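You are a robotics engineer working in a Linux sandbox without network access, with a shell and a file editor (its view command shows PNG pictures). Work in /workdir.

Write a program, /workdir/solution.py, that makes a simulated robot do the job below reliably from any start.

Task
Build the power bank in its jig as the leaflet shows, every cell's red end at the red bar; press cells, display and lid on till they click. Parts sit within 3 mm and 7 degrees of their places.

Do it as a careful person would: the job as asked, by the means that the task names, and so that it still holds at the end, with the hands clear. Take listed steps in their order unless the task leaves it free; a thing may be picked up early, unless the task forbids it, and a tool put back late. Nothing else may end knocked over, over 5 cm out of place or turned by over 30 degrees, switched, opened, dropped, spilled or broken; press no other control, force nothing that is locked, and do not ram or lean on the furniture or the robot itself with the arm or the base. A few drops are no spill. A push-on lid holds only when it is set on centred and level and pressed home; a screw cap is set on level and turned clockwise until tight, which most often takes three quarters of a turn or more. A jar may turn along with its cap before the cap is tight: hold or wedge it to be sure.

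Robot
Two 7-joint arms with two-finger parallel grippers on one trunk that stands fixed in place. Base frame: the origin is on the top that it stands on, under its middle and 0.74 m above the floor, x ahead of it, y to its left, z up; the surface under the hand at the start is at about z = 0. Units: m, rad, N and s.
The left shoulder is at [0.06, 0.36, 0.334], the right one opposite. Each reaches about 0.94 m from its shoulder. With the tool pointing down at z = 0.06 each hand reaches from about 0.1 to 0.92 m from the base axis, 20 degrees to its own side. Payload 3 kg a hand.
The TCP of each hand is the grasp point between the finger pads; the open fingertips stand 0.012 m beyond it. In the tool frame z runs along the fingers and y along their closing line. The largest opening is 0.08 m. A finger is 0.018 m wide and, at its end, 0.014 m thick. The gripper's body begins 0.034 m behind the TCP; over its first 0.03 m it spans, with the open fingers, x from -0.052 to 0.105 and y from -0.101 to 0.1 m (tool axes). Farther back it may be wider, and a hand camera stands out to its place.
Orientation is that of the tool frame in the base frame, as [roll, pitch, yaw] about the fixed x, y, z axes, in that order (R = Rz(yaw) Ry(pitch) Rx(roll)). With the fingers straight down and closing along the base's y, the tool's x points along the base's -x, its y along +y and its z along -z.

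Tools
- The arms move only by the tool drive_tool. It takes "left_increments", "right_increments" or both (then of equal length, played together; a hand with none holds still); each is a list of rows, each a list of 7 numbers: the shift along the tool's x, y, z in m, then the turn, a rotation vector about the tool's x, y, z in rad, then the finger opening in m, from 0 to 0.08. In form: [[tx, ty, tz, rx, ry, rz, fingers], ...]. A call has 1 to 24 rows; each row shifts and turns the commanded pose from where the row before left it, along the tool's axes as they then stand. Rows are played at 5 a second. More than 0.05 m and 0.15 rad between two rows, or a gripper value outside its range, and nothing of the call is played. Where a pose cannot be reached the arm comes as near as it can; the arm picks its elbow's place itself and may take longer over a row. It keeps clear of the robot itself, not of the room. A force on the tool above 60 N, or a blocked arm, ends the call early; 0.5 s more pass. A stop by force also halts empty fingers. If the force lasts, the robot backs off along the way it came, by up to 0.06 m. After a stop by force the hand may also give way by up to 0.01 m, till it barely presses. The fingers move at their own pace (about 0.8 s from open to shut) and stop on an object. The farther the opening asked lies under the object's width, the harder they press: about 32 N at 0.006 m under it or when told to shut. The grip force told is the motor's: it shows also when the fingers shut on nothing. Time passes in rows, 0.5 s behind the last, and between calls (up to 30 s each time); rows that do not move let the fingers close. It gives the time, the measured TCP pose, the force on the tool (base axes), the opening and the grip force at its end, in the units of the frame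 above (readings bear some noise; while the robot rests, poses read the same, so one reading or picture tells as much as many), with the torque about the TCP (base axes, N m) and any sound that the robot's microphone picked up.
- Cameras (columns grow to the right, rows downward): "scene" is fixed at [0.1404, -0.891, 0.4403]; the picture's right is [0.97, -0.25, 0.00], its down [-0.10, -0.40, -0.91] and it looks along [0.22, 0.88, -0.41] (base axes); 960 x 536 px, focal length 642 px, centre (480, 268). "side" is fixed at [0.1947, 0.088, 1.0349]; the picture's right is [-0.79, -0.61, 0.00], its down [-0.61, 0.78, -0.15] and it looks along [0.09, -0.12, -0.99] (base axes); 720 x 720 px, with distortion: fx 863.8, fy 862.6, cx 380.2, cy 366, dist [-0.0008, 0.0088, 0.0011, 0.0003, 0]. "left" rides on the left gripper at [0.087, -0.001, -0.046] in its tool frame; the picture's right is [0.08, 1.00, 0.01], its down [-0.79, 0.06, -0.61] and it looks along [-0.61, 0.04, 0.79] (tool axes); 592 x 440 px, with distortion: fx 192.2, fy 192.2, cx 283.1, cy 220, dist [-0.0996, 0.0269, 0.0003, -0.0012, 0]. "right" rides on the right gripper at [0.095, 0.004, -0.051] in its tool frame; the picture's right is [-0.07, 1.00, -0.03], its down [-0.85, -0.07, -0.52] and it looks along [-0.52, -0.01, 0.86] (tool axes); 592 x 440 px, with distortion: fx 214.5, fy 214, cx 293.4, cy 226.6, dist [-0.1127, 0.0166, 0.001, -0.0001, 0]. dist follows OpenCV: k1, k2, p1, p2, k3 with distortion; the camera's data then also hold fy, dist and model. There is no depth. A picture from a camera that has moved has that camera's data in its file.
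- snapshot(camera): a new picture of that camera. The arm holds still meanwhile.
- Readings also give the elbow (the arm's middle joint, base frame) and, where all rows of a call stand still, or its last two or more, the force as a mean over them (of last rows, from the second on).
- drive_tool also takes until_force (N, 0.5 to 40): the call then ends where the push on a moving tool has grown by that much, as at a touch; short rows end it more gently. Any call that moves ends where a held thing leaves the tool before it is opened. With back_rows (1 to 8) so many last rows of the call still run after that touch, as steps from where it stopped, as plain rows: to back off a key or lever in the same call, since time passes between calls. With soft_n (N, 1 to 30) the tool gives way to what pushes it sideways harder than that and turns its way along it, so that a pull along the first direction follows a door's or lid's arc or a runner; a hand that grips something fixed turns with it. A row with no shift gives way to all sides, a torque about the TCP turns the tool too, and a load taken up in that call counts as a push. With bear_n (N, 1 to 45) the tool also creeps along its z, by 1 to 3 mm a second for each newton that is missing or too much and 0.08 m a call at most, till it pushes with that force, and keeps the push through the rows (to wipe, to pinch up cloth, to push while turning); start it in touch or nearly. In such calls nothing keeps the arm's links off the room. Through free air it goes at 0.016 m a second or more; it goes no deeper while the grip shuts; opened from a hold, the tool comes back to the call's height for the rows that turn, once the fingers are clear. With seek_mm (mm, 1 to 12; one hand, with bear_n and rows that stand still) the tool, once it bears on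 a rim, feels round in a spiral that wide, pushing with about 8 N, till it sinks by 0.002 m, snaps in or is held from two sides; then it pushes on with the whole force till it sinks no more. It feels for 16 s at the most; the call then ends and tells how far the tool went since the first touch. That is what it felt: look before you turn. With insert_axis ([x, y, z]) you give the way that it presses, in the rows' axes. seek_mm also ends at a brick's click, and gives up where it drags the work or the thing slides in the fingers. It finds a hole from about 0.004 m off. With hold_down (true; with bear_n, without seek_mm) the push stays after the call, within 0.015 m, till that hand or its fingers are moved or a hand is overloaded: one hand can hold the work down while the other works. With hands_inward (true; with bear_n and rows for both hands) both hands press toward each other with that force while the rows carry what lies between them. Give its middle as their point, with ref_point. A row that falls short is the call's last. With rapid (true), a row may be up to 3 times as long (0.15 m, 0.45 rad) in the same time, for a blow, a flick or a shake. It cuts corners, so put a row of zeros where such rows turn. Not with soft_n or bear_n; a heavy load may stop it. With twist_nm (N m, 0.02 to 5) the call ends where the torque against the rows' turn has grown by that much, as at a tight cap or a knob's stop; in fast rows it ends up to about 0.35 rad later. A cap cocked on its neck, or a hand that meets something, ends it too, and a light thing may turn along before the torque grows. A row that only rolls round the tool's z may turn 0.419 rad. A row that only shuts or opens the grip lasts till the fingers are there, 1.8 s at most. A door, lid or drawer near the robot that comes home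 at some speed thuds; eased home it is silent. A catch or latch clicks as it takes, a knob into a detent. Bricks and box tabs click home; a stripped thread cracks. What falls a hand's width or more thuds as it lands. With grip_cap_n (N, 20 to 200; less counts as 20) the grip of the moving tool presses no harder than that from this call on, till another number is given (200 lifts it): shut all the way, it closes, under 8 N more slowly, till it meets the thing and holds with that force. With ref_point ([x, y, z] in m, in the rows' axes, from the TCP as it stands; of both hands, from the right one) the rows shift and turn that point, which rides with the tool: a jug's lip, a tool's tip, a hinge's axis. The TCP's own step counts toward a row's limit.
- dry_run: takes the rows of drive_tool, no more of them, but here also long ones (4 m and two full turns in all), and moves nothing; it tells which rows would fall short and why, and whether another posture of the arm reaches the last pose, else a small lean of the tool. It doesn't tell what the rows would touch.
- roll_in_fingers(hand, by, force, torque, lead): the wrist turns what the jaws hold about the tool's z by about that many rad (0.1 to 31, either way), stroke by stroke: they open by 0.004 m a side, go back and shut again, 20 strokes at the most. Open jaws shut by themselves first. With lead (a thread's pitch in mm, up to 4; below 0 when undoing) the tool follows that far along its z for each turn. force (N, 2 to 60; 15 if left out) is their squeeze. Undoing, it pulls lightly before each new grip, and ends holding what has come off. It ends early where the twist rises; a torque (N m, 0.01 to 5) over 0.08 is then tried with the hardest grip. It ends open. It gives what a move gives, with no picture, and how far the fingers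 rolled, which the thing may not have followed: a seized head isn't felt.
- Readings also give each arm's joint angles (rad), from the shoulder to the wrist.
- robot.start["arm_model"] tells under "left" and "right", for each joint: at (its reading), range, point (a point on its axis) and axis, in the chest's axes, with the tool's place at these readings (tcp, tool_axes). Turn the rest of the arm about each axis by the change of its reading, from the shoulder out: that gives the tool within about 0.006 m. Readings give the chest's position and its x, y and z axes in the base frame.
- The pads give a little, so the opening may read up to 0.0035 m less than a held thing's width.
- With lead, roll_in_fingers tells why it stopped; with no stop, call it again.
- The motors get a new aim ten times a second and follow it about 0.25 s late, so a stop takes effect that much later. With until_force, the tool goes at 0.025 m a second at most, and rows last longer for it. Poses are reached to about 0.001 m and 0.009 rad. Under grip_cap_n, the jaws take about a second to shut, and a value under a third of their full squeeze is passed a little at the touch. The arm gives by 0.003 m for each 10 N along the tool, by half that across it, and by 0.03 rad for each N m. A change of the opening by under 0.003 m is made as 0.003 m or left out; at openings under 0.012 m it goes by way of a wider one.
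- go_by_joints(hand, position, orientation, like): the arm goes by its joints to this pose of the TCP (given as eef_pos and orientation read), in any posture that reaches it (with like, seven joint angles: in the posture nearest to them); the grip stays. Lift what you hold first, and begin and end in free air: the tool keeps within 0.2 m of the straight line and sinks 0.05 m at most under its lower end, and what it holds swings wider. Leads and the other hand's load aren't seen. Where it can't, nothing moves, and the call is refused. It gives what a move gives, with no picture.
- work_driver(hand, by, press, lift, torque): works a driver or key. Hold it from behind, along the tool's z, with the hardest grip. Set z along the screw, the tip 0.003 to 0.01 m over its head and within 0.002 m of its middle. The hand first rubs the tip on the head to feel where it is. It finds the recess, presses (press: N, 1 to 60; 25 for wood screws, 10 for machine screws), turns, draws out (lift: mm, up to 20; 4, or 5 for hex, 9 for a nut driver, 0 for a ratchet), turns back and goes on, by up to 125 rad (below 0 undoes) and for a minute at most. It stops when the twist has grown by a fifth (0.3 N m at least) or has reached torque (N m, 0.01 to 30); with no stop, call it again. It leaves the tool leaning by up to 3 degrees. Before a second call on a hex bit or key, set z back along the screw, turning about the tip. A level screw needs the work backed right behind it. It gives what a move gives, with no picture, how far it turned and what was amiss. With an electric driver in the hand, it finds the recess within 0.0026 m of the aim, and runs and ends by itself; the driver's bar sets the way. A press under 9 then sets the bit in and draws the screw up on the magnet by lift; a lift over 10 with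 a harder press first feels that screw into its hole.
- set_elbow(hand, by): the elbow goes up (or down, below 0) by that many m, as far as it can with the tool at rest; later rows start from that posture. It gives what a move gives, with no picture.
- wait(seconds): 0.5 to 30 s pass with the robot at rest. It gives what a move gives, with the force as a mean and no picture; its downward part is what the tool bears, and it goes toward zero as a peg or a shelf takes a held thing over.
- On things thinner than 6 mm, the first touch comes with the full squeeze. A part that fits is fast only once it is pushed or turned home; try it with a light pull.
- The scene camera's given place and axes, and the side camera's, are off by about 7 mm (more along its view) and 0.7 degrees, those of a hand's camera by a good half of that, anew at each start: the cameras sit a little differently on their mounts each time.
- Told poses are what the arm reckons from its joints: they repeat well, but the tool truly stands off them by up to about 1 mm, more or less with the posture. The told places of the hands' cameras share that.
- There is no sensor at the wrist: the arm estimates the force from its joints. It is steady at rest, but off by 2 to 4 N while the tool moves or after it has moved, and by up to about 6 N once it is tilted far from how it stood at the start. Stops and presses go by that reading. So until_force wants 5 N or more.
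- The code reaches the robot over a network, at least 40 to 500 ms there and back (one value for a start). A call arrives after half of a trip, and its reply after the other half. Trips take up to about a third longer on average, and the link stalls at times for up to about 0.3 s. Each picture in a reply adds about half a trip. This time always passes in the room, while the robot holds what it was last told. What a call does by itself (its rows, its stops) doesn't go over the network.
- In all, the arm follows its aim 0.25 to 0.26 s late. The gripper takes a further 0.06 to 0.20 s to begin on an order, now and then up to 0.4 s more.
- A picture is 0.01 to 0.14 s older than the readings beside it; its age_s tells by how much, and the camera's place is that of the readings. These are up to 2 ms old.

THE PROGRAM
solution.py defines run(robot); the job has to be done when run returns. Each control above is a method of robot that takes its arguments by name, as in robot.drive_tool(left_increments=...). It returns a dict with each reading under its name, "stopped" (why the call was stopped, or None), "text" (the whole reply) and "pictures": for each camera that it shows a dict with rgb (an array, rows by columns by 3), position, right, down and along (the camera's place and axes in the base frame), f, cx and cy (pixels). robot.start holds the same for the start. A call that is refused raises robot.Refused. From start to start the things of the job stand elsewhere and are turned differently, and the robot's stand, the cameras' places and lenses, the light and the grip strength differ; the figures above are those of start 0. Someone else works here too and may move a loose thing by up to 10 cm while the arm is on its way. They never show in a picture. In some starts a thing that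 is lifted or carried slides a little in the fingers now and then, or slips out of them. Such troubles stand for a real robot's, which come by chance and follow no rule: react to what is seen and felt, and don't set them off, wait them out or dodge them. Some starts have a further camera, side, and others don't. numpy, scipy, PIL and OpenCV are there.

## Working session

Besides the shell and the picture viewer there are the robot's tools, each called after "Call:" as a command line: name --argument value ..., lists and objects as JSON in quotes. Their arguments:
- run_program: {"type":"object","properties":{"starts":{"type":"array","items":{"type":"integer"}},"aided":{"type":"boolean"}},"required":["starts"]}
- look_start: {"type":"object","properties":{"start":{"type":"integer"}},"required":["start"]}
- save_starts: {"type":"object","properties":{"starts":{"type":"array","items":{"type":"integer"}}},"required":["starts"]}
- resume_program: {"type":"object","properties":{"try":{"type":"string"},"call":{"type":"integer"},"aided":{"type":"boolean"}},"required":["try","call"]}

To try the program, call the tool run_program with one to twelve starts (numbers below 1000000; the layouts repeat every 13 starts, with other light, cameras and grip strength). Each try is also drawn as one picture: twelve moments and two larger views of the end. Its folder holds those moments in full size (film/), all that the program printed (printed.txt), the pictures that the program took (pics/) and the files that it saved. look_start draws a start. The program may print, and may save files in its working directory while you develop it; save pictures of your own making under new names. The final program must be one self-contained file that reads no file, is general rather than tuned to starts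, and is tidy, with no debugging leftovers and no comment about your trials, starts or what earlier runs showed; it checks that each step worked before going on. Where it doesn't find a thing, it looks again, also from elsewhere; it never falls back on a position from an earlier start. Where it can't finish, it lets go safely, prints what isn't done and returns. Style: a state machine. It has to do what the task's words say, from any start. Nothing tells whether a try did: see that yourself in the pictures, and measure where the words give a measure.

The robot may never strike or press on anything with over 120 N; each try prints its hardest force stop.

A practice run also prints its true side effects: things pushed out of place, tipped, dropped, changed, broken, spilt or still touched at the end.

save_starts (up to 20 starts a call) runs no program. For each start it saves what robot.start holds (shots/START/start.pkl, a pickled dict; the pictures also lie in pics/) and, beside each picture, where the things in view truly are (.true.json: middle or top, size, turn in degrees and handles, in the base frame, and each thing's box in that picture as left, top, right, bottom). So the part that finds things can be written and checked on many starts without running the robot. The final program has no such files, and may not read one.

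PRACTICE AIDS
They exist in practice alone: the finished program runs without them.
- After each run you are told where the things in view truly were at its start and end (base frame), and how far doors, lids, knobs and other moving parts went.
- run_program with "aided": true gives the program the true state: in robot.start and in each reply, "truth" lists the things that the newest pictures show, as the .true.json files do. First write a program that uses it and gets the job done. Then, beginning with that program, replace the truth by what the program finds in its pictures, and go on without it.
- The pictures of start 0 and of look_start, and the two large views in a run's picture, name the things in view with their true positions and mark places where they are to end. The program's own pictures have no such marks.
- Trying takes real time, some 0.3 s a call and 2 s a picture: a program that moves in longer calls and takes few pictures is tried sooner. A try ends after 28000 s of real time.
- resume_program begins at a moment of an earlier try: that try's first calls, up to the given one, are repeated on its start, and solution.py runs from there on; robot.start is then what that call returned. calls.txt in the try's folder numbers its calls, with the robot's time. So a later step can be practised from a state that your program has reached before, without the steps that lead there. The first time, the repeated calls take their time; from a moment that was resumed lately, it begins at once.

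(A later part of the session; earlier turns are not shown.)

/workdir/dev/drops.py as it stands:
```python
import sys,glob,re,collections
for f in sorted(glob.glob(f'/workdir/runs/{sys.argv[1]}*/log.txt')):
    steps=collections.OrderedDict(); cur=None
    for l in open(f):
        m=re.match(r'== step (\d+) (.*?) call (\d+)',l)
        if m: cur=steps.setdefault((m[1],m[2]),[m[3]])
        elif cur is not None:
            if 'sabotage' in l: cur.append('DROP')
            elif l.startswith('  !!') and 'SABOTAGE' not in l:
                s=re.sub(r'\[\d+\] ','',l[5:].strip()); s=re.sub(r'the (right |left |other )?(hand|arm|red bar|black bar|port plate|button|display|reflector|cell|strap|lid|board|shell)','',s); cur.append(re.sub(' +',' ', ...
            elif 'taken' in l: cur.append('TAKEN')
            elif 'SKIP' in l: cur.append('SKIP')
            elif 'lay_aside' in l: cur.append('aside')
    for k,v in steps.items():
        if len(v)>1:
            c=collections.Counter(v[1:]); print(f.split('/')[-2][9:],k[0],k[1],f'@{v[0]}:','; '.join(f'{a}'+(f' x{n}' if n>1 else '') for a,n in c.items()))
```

Call:
run_program --starts '[98,99,100,101,102,103,104,105,106,107,108]'

```text
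start 98: the program ran to its end; ended at 998 s after 811 calls; force stops 0; side effects: none; picture: runs/029_start98/film.png
truly, at the start (base frame, m): power bank shell middle [0.458, -0.008, 0.003], turned -104.0 degrees; red contact bar middle [0.491, 0.195, 0.004], turned -87.0 degrees; black contact bar middle [0.453, 0.194, 0.004], turned -87.0 degrees; power bank board middle [0.357, -0.197, 0.007], turned -84.0 degrees; port plate middle [0.236, -0.223, 0.006], turned 6.0 degrees; cell strap middle [0.294, -0.247, 0.004], turned -84.0 degrees; lamp reflector middle [0.249, -0.028, -0.003], turned 29.0 degrees; power button middle [0.203, -0.103, -0.001], turned 59.0 degrees; round cell middle [0.299, 0.299, 0.001], turned 114.0 degrees; round cell middle [0.386, 0.191, 0.005], turned -87.0 degrees; round cell middle [0.353, 0.11, 0.004], turned -54.0 degrees; round cell middle [0.178, 0.232, 0.001], turned 135.0 degrees; round cell middle [0.291, 0.187, 0.005], turned -87.0 degrees; round cell middle [0.195, 0.055, 0.001], turned -66.0 degrees; charge display middle [0.212, -0.371, -0.003], turned 118.0 degrees; power bank lid middle [0.439, -0.231, 0.016], turned -84.0 degrees
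truly, at the end (base frame, m): power bank shell middle [0.328, -0.022, 0.011], turned -87.0 degrees; red contact bar middle [0.359, 0.001, 0.01], turned -87.0 degrees; black contact bar middle [0.295, -0.001, 0.01], turned -87.0 degrees; power bank board middle [0.33, -0.086, 0.013], turned -89.0 degrees; port plate middle [0.332, -0.108, 0.011], turned -87.0 degrees; cell strap middle [0.327, 0.0, 0.02], turned -87.0 degrees; lamp reflector middle [0.346, -0.095, 0.014], turned -61.0 degrees; power button middle [0.315, -0.075, 0.019], turned 150.0 degrees; round cell middle [0.329, -0.052, 0.01], turned -87.0 degrees; round cell middle [0.325, 0.053, 0.01], turned -88.0 degrees; round cell middle [0.325, 0.032, 0.01], turned -87.0 degrees; round cell middle [0.328, -0.031, 0.01], turned -88.0 degrees; round cell middle [0.326, 0.011, 0.01], turned -87.0 degrees; round cell middle [0.327, -0.01, 0.01], turned -87.0 degrees; charge display middle [0.337, -0.075, 0.015], turned -89.0 degrees; power bank lid middle [0.328, -0.022, 0.025], turned -88.0 degrees

start 99: the program ran to its end; ended at 2633 s after 2044 calls; force stops 0; side effects: none; picture: runs/029_start99/film.png
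truly, at the start (base frame, m): power bank shell middle [0.457, -0.075, 0.008], turned -90.0 degrees; red contact bar middle [0.525, 0.123, 0.009], turned -95.0 degrees; black contact bar middle [0.483, 0.127, 0.009], turned -95.0 degrees; power bank board middle [0.383, -0.238, 0.013], turned -95.0 degrees; port plate middle [0.245, -0.24, 0.011], turned -5.0 degrees; cell strap middle [0.303, -0.279, 0.009], turned -95.0 degrees; lamp reflector middle [0.434, -0.415, 0.001], turned -93.0 degrees; power button middle [0.548, -0.295, 0.003], turned -126.0 degrees; round cell middle [0.457, 0.266, 0.005], turned -131.0 degrees; round cell middle [0.409, 0.134, 0.01], turned -95.0 degrees; round cell middle [0.404, 0.079, 0.01], turned -95.0 degrees; round cell middle [0.337, 0.289, 0.005], turned -75.0 degrees; round cell middle [0.123, 0.15, 0.005], turned 18.0 degrees; round cell middle [0.176, 0.073, 0.005], turned 17.0 degrees; power bank lid middle [0.261, -0.41, 0.014], turned -57.0 degrees; leaflet middle [0.643, 0.011, 0.129], turned -94.0 degrees
truly, at the end (base frame, m): power bank shell middle [0.323, -0.07, 0.016], turned -95.0 degrees; red contact bar middle [0.361, -0.048, 0.015], turned -95.0 degrees; black contact bar middle [0.289, -0.042, 0.015], turned -95.0 degrees; power bank board middle [0.464, -0.146, 0.001], turned -93.0 degrees; port plate middle [0.314, -0.166, 0.017], turned -95.0 degrees; cell strap middle [0.324, -0.044, 0.027], turned -95.0 degrees; lamp reflector middle [0.434, -0.415, 0.001], turned -93.0 degrees; power button middle [0.548, -0.295, 0.003], turned -126.0 degrees; round cell middle [0.326, -0.033, 0.016], turned 85.0 degrees; round cell middle [0.328, -0.009, 0.016], turned -95.0 degrees; round cell middle [0.33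, 0.014, 0.016], turned -95.0 degrees; round cell middle [0.322, -0.079, 0.016], turned -95.0 degrees; round cell middle [0.32, -0.103, 0.016], turned -95.0 degrees; round cell middle [0.324, -0.056, 0.016], turned -96.0 degrees; power bank lid middle [0.261, -0.41, 0.014], turned -57.0 degrees; phone battery middle [0.361, 0.505, 0.01], turned -95.0 degrees
Not done: display, reflector, button, li

start 100: the program ran to its end; ended at 1309 s after 859 calls; force stops 0; side effects: none; picture: runs/029_start100/film.png
truly, at the start (base frame, m): power bank shell middle [0.156, 0.014, 0.008], turned 102.0 degrees; red contact bar middle [0.447, 0.232, 0.009], turned -86.0 degrees; black contact bar middle [0.408, 0.229, 0.009], turned -86.0 degrees; power bank board middle [0.374, -0.151, 0.013], turned -86.0 degrees; port plate middle [0.249, -0.173, 0.011], turned 4.0 degrees; cell strap middle [0.308, -0.2, 0.009], turned -86.0 degrees; lamp reflector middle [0.4, -0.339, 0.002], turned -114.0 degrees; power button middle [0.392, 0.076, 0.004], turned 106.0 degrees; round cell middle [0.389, 0.372, 0.006], turned -42.0 degrees; round cell middle [0.34, 0.224, 0.01], turned -86.0 degrees; round cell middle [0.333, 0.152, 0.01], turned 96.0 degrees; round cell middle [0.278, 0.373, 0.006], turned -43.0 degrees; round cell middle [0.143, 0.2, 0.006], turned -167.0 degrees; round cell middle [0.247, 0.166, 0.01], turned -86.0 degrees; charge display middle [0.181, -0.285, 0.002], turned 130.0 degrees; power bank lid middle [0.461, -0.284, 0.017], turned 11.0 degrees
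truly, at the end (base frame, m): power bank shell middle [0.288, 0.009, 0.016], turned -86.0 degrees; red contact bar middle [0.32, 0.035, 0.015], turned -86.0 degrees; black contact bar middle [0.253, 0.03, 0.015], turned -86.0 degrees; power bank board middle [0.293, -0.056, 0.019], turned -86.0 degrees; port plate middle [0.295, -0.078, 0.017], turned -86.0 degrees; cell strap middle [0.287, 0.033, 0.026], turned -86.0 degrees; lamp reflector middle [0.31, -0.065, 0.02], turned -38.0 degrees; power button middle [0.277, -0.046, 0.025], turned 97.0 degrees; round cell middle [0.282, 0.087, 0.016], turned -86.0 degrees; round cell middle [0.284, 0.065, 0.016], turned -86.0 degrees; round cell middle [0.289, 0.001, 0.016], turned -85.0 degrees; round cell middle [0.287, 0.022, 0.016], turned -86.0 degrees; round cell middle [0.291, -0.021, 0.016], turned -85.0 degrees; round cell middle [0.286, 0.044, 0.016], turned -86.0 degrees; charge display middle [0.3, -0.044, 0.02], turned -85.0 degrees; power bank lid middle [0.288, 0.009, 0.031], turned -86.0 degrees

start 101: the program ran to its end; ended at 1063 s after 884 calls; force stops 0; side effects: none; picture: runs/029_start101/film.png
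truly, at the start (base frame, m): power bank shell middle [0.381, -0.033, 0.004], turned -98.0 degrees; red contact bar middle [0.409, 0.242, 0.005], turned -85.0 degrees; black contact bar middle [0.367, 0.239, 0.005], turned -85.0 degrees; power bank board middle [0.309, -0.19, 0.009], turned -95.0 degrees; port plate middle [0.172, -0.191, 0.007], turned -5.0 degrees; cell strap middle [0.229, -0.226, 0.005], turned -94.0 degrees; lamp reflector middle [0.12, -0.1, -0.002], turned -158.0 degrees; power button middle [0.114, -0.175, -0.001], turned 12.0 degrees; round cell middle [0.289, 0.288, 0.006], turned -85.0 degrees; round cell middle [0.294, 0.234, 0.006], turned -85.0 degrees; round cell middle [0.298, 0.179, 0.006], turned -85.0 degrees; round cell middle [0.213, 0.376, 0.002], turned 126.0 degrees; round cell middle [0.078, 0.204, 0.002], turned -133.0 degrees; round cell middle [0.186, 0.078, 0.002], turned -4.0 degrees; charge display middle [0.486, -0.3, -0.002], turned -82.0 degrees; power bank lid middle [0.3, -0.365, 0.01], turned -25.0 degrees
truly, at the end (base frame, m): power bank shell middle [0.259, -0.01, 0.013], turned -95.0 degrees; red contact bar middle [0.297, 0.012, 0.012], turned -95.0 degrees; black contact bar middle [0.225, 0.018, 0.012], turned -95.0 degrees; power bank board middle [0.252, -0.08, 0.015], turned -95.0 degrees; port plate middle [0.251, -0.104, 0.014], turned -95.0 degrees; cell strap middle [0.262, 0.016, 0.023], turned -95.0 degrees; lamp reflector middle [0.268, -0.092, 0.017], turned -52.0 degrees; power button middle [0.237, -0.066, 0.022], turned 147.0 degrees; round cell middle [0.26, 0.004, 0.012], turned -95.0 degrees; round cell middle [0.262, 0.027, 0.012], turned -95.0 degrees; round cell middle [0.264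, 0.051, 0.012], turned -95.0 degrees; round cell middle [0.256, -0.042, 0.012], turned -95.0 degrees; round cell middle [0.258, -0.019, 0.012], turned -95.0 degrees; round cell middle [0.266, 0.074, 0.012], turned -95.0 degrees; charge display middle [0.262, -0.069, 0.017], turned -96.0 degrees; power bank lid middle [0.259, -0.01, 0.029], turned -95.0 degrees

start 102: the program ran to its end; ended at 918 s after 739 calls; force stops 0; side effects: none; picture: runs/029_start102/film.png
truly, at the start (base frame, m): power bank shell middle [0.397, 0.016, 0.005], turned -94.0 degrees; red contact bar middle [0.463, 0.221, 0.006], turned -88.0 degrees; black contact bar middle [0.424, 0.22, 0.006], turned -88.0 degrees; power bank board middle [0.371, -0.157, 0.01], turned -88.0 degrees; port plate middle [0.244, -0.174, 0.008], turned 2.0 degrees; cell strap middle [0.302, -0.204, 0.006], turned -88.0 degrees; lamp reflector middle [0.163, 0.02, -0.001], turned 74.0 degrees; power button middle [0.323, -0.316, 0.001], turned -66.0 degrees; round cell middle [0.449, 0.36, 0.003], turned -162.0 degrees; round cell middle [0.355, 0.219, 0.007], turned -88.0 degrees; round cell middle [0.356, 0.168, 0.007], turned -88.0 degrees; round cell middle [0.29, 0.291, 0.007], turned 5.0 degrees; round cell middle [0.112, 0.11, 0.003], turned -16.0 degrees; round cell middle [0.258, 0.165, 0.007], turned -88.0 degrees; charge display middle [0.362, -0.353, -0.001], turned -120.0 degrees; power bank lid middle [0.453, -0.199, 0.019], turned -88.0 degrees
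truly, at the end (base frame, m): power bank shell middle [0.293, 0.006, 0.013], turned -88.0 degrees; red contact bar middle [0.326, 0.029, 0.012], turned -88.0 degrees; black contact bar middle [0.259, 0.028, 0.012], turned -88.0 degrees; power bank board middle [0.295, -0.06, 0.016], turned -90.0 degrees; port plate middle [0.296, -0.083, 0.014], turned -88.0 degrees; cell strap middle [0.293, 0.031, 0.023], turned -88.0 degrees; lamp reflector middle [0.312, -0.07, 0.017], turned 164.0 degrees; power button middle [0.28, -0.049, 0.022], turned 32.0 degrees; round cell middle [0.292, 0.041, 0.013], turned -89.0 degrees; round cell middle [0.291, 0.063, 0.013], turned -88.0 degrees; round cell middle [0.291, 0.084, 0.013], turned -88.0 degrees; round cell middle [0.293, -0.003, 0.013], turned -89.0 degrees; round cell middle [0.294, -0.025, 0.013], turned -87.0 degrees; round cell middle [0.292, 0.019, 0.013], turned -89.0 degrees; charge display middle [0.303, -0.049, 0.017], turned -90.0 degrees; power bank lid middle [0.293, 0.006, 0.028], turned -88.0 degrees

start 103: the program ran to its end; ended at 911 s after 769 calls; force stops 0; side effects: none; picture: runs/029_start103/film.png
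truly, at the start (base frame, m): power bank shell middle [0.424, -0.042, 0.009], turned -93.0 degrees; red contact bar middle [0.398, 0.198, 0.01], turned -81.0 degrees; black contact bar middle [0.359, 0.192, 0.01], turned -81.0 degrees; power bank board middle [0.391, -0.264, 0.014], turned -82.0 degrees; port plate middle [0.267, -0.294, 0.012], turned 8.0 degrees; cell strap middle [0.328, -0.317, 0.01], turned -82.0 degrees; lamp reflector middle [0.353, -0.44, 0.003], turned 93.0 degrees; power button middle [0.171, -0.243, 0.005], turned -107.0 degrees; round cell middle [0.284, 0.233, 0.011], turned -81.0 degrees; round cell middle [0.291, 0.182, 0.011], turned -81.0 degrees; round cell middle [0.234, 0.121, 0.011], turned 91.0 degrees; round cell middle [0.187, 0.218, 0.011], turned -81.0 degrees; round cell middle [0.092, 0.105, 0.007], turned -131.0 degrees; round cell middle [0.18, -0.154, 0.007], turned 156.0 degrees; charge display middle [0.335, -0.242, 0.007], turned 34.0 degrees; power bank lid middle [0.521, -0.372, 0.015], turned 7.0 degrees
truly, at the end (base frame, m): power bank shell middle [0.299, -0.081, 0.017], turned -84.0 degrees; red contact bar middle [0.33, -0.055, 0.016], turned -84.0 degrees; black contact bar middle [0.264, -0.062, 0.016], turned -84.0 degrees; power bank board middle [0.307, -0.147, 0.019], turned -84.0 degrees; port plate middle [0.309, -0.169, 0.018], turned -84.0 degrees; cell strap middle [0.297, -0.058, 0.027], turned -84.0 degrees; lamp reflector middle [0.324, -0.155, 0.021], turned 80.0 degrees; power button middle [0.291, -0.137, 0.026], turned -21.0 degrees; round cell middle [0.294, -0.025, 0.017], turned -84.0 degrees; round cell middle [0.291, -0.004, 0.017], turned -84.0 degrees; round cell middle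 [0.303, -0.112, 0.017], turned -83.0 degrees; round cell middle [0.298, -0.068, 0.017], turned -84.0 degrees; round cell middle [0.3, -0.09, 0.017], turned 97.0 degrees; round cell middle [0.296, -0.047, 0.016], turned -84.0 degrees; charge display middle [0.313, -0.135, 0.021], turned 97.0 degrees; power bank lid middle [0.299, -0.081, 0.032], turned -84.0 degrees

start 104: the program ran to its end; ended at 1190 s after 801 calls; force stops 0; side effects: none; picture: runs/029_start104/film.png
truly, at the start (base frame, m): power bank shell middle [0.453, -0.061, 0.011], turned -91.0 degrees; red contact bar middle [0.451, 0.163, 0.012], turned -84.0 degrees; black contact bar middle [0.412, 0.158, 0.012], turned -84.0 degrees; power bank board middle [0.391, -0.222, 0.016], turned -84.0 degrees; port plate middle [0.264, -0.249, 0.014], turned 6.0 degrees; cell strap middle [0.325, -0.274, 0.012], turned -84.0 degrees; lamp reflector middle [0.248, -0.212, 0.009], turned 105.0 degrees; power button middle [0.35, -0.374, 0.007], turned 166.0 degrees; round cell middle [0.392, 0.309, 0.009], turned -90.0 degrees; round cell middle [0.343, 0.151, 0.013], turned -84.0 degrees; round cell middle [0.402, 0.038, 0.009], turned 116.0 degrees; round cell middle [0.232, 0.288, 0.009], turned 134.0 degrees; round cell middle [0.245, 0.14, 0.013], turned -84.0 degrees; round cell middle [0.209, 0.057, 0.013], turned 17.0 degrees; charge display middle [0.344, -0.456, 0.005], turned 12.0 degrees; power bank lid middle [0.282, -0.073, 0.022], turned -166.0 degrees
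truly, at the end (base frame, m): power bank shell middle [0.299, -0.066, 0.019], turned -84.0 degrees; red contact bar middle [0.33, -0.039, 0.018], turned -84.0 degrees; black contact bar middle [0.263, -0.046, 0.018], turned -84.0 degrees; power bank board middle [0.306, -0.132, 0.022], turned -84.0 degrees; port plate middle [0.31, -0.155, 0.02], turned -84.0 degrees; cell strap middle [0.297, -0.041, 0.029], turned -83.0 degrees; lamp reflector middle [0.324, -0.141, 0.023], turned -108.0 degrees; power button middle [0.289, -0.123, 0.028], turned -173.0 degrees; round cell middle [0.293, -0.009, 0.019], turned -84.0 degrees; round cell middle [0.29, 0.013, 0.019], turned -84.0 degrees; round cell middle [0.3, -0.075, 0.019], turned -83.0 degrees; round cell middle [0.302, -0.096, 0.019], turned -83.0 degrees; round cell middle [0.298, -0.053, 0.019], turned -84.0 degrees; round cell middle [0.295, -0.031, 0.019], turned -84.0 degrees; charge display middle [0.313, -0.12, 0.023], turned 96.0 degrees; power bank lid middle [0.299, -0.066, 0.034], turned -84.0 degrees

start 105: the program ran to its end; ended at 1235 s after 856 calls; force stops 0; side effects: none; picture: runs/029_start105/film.png
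truly, at the start (base frame, m): power bank shell middle [0.413, -0.166, 0.006], turned -88.0 degrees; red contact bar middle [0.466, 0.049, 0.007], turned -87.0 degrees; black contact bar middle [0.425, 0.046, 0.007], turned -86.0 degrees; power bank board middle [0.381, -0.331, 0.011], turned -86.0 degrees; port plate middle [0.248, -0.352, 0.009], turned 4.0 degrees; cell strap middle [0.31, -0.382, 0.007], turned -86.0 degrees; lamp reflector middle [0.078, -0.225, 0.0], turned 49.0 degrees; power button middle [0.229, -0.523, 0.002], turned -3.0 degrees; round cell middle [0.255, 0.192, 0.004], turned 142.0 degrees; round cell middle [0.352, 0.042, 0.008], turned -86.0 degrees; round cell middle [0.481, -0.023, 0.008], turned -13.0 degrees; round cell middle [0.144, -0.067, 0.004], turned 138.0 degrees; round cell middle [0.249, 0.036, 0.008], turned -86.0 degrees; round cell middle [0.236, -0.043, 0.008], turned 105.0 degrees; charge display middle [0.228, -0.224, 0.0], turned -178.0 degrees; power bank lid middle [0.492, -0.467, 0.015], turned -6.0 degrees
truly, at the end (base frame, m): power bank shell middle [0.296, -0.172, 0.015], turned -86.0 degrees; red contact bar middle [0.33, -0.145, 0.014], turned -86.0 degrees; black contact bar middle [0.26, -0.149, 0.014], turned -86.0 degrees; power bank board middle [0.3, -0.24, 0.017], turned -86.0 degrees; port plate middle [0.302, -0.265, 0.016], turned -86.0 degrees; cell strap middle [0.295, -0.147, 0.025], turned 94.0 degrees; lamp reflector middle [0.318, -0.25, 0.019], turned 82.0 degrees; power button middle [0.283, -0.23, 0.024], turned 77.0 degrees; round cell middle [0.298, -0.204, 0.014], turned -87.0 degrees; round cell middle [0.291, -0.089, 0.014], turned -86.0 degrees; round cell middle [0.296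, -0.158, 0.014], turned -87.0 degrees; round cell middle [0.294, -0.135, 0.014], turned -86.0 degrees; round cell middle [0.293, -0.112, 0.014], turned -86.0 degrees; round cell middle [0.297, -0.181, 0.014], turned -86.0 degrees; charge display middle [0.308, -0.228, 0.019], turned 93.0 degrees; power bank lid middle [0.296, -0.172, 0.03], turned -87.0 degrees

start 106: the program ran to its end; ended at 999 s after 864 calls; force stops 1, the hardest at 72 N; side effects: none; picture: runs/029_start106/film.png
truly, at the start (base frame, m): power bank shell middle [0.463, 0.022, 0.008], turned -101.0 degrees; red contact bar middle [0.515, 0.235, 0.009], turned -94.0 degrees; black contact bar middle [0.477, 0.238, 0.009], turned -94.0 degrees; power bank board middle [0.38, -0.129, 0.012], turned -100.0 degrees; port plate middle [0.256, -0.121, 0.011], turned -10.0 degrees; cell strap middle [0.306, -0.16, 0.009], turned -100.0 degrees; lamp reflector middle [0.408, -0.3, 0.002], turned 50.0 degrees; power button middle [0.124, -0.074, 0.003], turned 153.0 degrees; round cell middle [0.321, 0.386, 0.006], turned -108.0 degrees; round cell middle [0.41, 0.243, 0.01], turned -94.0 degrees; round cell middle [0.407, 0.193, 0.01], turned -94.0 degrees; round cell middle [0.159, 0.243, 0.006], turned 33.0 degrees; round cell middle [0.242, 0.22, 0.008], turned -75.0 degrees; round cell middle [0.214, 0.134, 0.006], turned -150.0 degrees; charge display middle [0.551, -0.24, 0.002], turned 17.0 degrees; power bank lid middle [0.318, -0.308, 0.013], turned 62.0 degrees
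truly, at the end (base frame, m): power bank shell middle [0.33, 0.037, 0.015], turned -94.0 degrees; red contact bar middle [0.364, 0.058, 0.015], turned -94.0 degrees; black contact bar middle [0.299, 0.062, 0.015], turned -94.0 degrees; power bank board middle [0.325, -0.026, 0.018], turned -94.0 degrees; port plate middle [0.325, -0.049, 0.016], turned -94.0 degrees; cell strap middle [0.332, 0.06, 0.025], turned -93.0 degrees; lamp reflector middle [0.34, -0.037, 0.019], turned -21.0 degrees; power button middle [0.311, -0.015, 0.024], turned 141.0 degrees; round cell middle [0.329, 0.029, 0.015], turned -94.0 degrees; round cell middle [0.333, 0.092, 0.015], turned -94.0 degrees; round cell middle [0.335, 0.113, 0.015], turned -94.0 degrees; round cell middle [0.328, 0.008, 0.015], turned -94.0 degrees; round cell middle [0.331, 0.05, 0.015], turned -94.0 degrees; round cell middle [0.332, 0.071, 0.015], turned -93.0 degrees; charge display middle [0.334, -0.016, 0.02], turned 86.0 degrees; power bank lid middle [0.33, 0.037, 0.03], turned -94.0 degrees

start 107: the program ran to its end; ended at 977 s after 783 calls; force stops 0; side effects: none; picture: runs/029_start107/film.png
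truly, at the start (base frame, m): power bank shell middle [0.495, -0.021, 0.005], turned -89.0 degrees; red contact bar middle [0.504, 0.192, 0.006], turned -88.0 degrees; black contact bar middle [0.465, 0.19, 0.006], turned -88.0 degrees; power bank board middle [0.416, -0.187, 0.009], turned -88.0 degrees; port plate middle [0.287, -0.205, 0.008], turned 2.0 degrees; cell strap middle [0.346, -0.235, 0.006], turned -88.0 degrees; lamp reflector middle [0.204, -0.22, -0.001], turned 176.0 degrees; power button middle [0.346, -0.39, 0.0], turned -94.0 degrees; round cell middle [0.393, 0.239, 0.007], turned -88.0 degrees; round cell middle [0.395, 0.188, 0.007], turned -88.0 degrees; round cell middle [0.529, 0.125, 0.006], turned 160.0 degrees; round cell middle [0.2, 0.267, 0.003], turned 152.0 degrees; round cell middle [0.134, 0.081, 0.003], turned 13.0 degrees; round cell middle [0.324, 0.11, 0.007], turned 90.0 degrees; charge display middle [0.411, -0.145, 0.0], turned -85.0 degrees; power bank lid middle [0.499, -0.229, 0.019], turned -88.0 degrees
truly, at the end (base frame, m): power bank shell middle [0.336, -0.025, 0.013], turned -88.0 degrees; red contact bar middle [0.369, 0.0, 0.012], turned -88.0 degrees; black contact bar middle [0.301, -0.002, 0.012], turned -88.0 degrees; power bank board middle [0.339, -0.091, 0.015], turned -89.0 degrees; port plate middle [0.34, -0.114, 0.014], turned -88.0 degrees; cell strap middle [0.336, 0.0, 0.023], turned -87.0 degrees; lamp reflector middle [0.356, -0.101, 0.017], turned -57.0 degrees; power button middle [0.323, -0.081, 0.022], turned 27.0 degrees; round cell middle [0.334, 0.033, 0.012], turned -88.0 degrees; round cell middle [0.333, 0.055, 0.012], turned -88.0 degrees; round cell middle [0.336, -0.034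, 0.013], turned -88.0 degrees; round cell middle [0.337, -0.056, 0.012], turned -88.0 degrees; round cell middle [0.335, 0.011, 0.012], turned -88.0 degrees; round cell middle [0.335, -0.011, 0.012], turned -88.0 degrees; charge display middle [0.346, -0.08, 0.017], turned -88.0 degrees; power bank lid middle [0.336, -0.025, 0.028], turned -88.0 degrees

start 108: the program ran to its end; ended at 1078 s after 765 calls; force stops 0; side effects: none; picture: runs/029_start108/film.png
truly, at the start (base frame, m): power bank shell middle [0.461, -0.002, 0.002], turned -88.0 degrees; red contact bar middle [0.491, 0.217, 0.003], turned -91.0 degrees; black contact bar middle [0.449, 0.218, 0.003], turned -91.0 degrees; power bank board middle [0.375, -0.153, 0.007], turned -91.0 degrees; port plate middle [0.238, -0.165, 0.005], turned -1.0 degrees; cell strap middle [0.298, -0.2, 0.003], turned -91.0 degrees; lamp reflector middle [0.218, -0.211, 0.0], turned -79.0 degrees; power button middle [0.23, 0.073, -0.003], turned 102.0 degrees; round cell middle [0.427, 0.36, 0.0], turned -126.0 degrees; round cell middle [0.375, 0.22, 0.004], turned -91.0 degrees; round cell middle [0.374, 0.165, 0.004], turned -91.0 degrees; round cell middle [0.277, 0.347, -0.001], turned -131.0 degrees; round cell middle [0.269, 0.222, 0.004], turned -91.0 degrees; round cell middle [0.269, 0.167, 0.004], turned -91.0 degrees; charge display middle [0.144, -0.16, -0.005], turned 96.0 degrees; power bank lid middle [0.387, -0.333, 0.008], turned 13.0 degrees
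truly, at the end (base frame, m): power bank shell middle [0.302, 0.01, 0.011], turned -91.0 degrees; red contact bar middle [0.339, 0.034, 0.01], turned -91.0 degrees; black contact bar middle [0.267, 0.037, 0.009], turned -91.0 degrees; power bank board middle [0.301, -0.059, 0.013], turned -91.0 degrees; port plate middle [0.301, -0.085, 0.011], turned -91.0 degrees; cell strap middle [0.304, 0.037, 0.021], turned -91.0 degrees; lamp reflector middle [0.318, -0.071, 0.015], turned -169.0 degrees; power button middle [0.285, -0.047, 0.02], turned -153.0 degrees; round cell middle [0.303, 0.071, 0.01], turned -91.0 degrees; round cell middle [0.303, 0.048, 0.01], turned -91.0 degrees; round cell middle [0.304, 0.095, 0.01], turned -91.0 degrees; round cell middle [0.302, -0.022, 0.01], turned -91.0 degrees; round cell middle [0.302, 0.001, 0.011], turned -91.0 degrees; round cell middle [0.303, 0.025, 0.01], turned -91.0 degrees; charge display middle [0.31, -0.048, 0.015], turned 89.0 degrees; power bank lid middle [0.302, 0.01, 0.026], turned -91.0 degrees
```

```bash
cd /workdir && ls runs | tail -15 && python dev/drops.py 029 | tail -120
```

```text
025_start96
026_start93
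027_start89
028_start89
029_start100
029_start101
029_start102
029_start103
029_start104
029_start105
029_start106
029_start107
029_start108
029_start98
029_start99
100 12 display @606: aside
100 13 reflector @666: aside
100 14 button @717: approach isn't where it was
101 10 cell @584: aside
104 0 shell @125: aside
104 10 cell @546: aside
105 1 red bar @157: approach has no clear way
106 1 red bar @167: approach has no clear way
106 9 cell @488: approach isn't where it was
106 10 cell @562: aside
106 15 lid @798: aside
107 13 reflector @632: approach isn't where it was
99 6 cell @347: bring was stopped: stopped in row 
99 12 display @646: approach has no clear way x7; search_widely no display is in sig x6; hand_over didn't close on  x3; aside; grasp the fingers didn't close on  x2; approach isn't where it was
```

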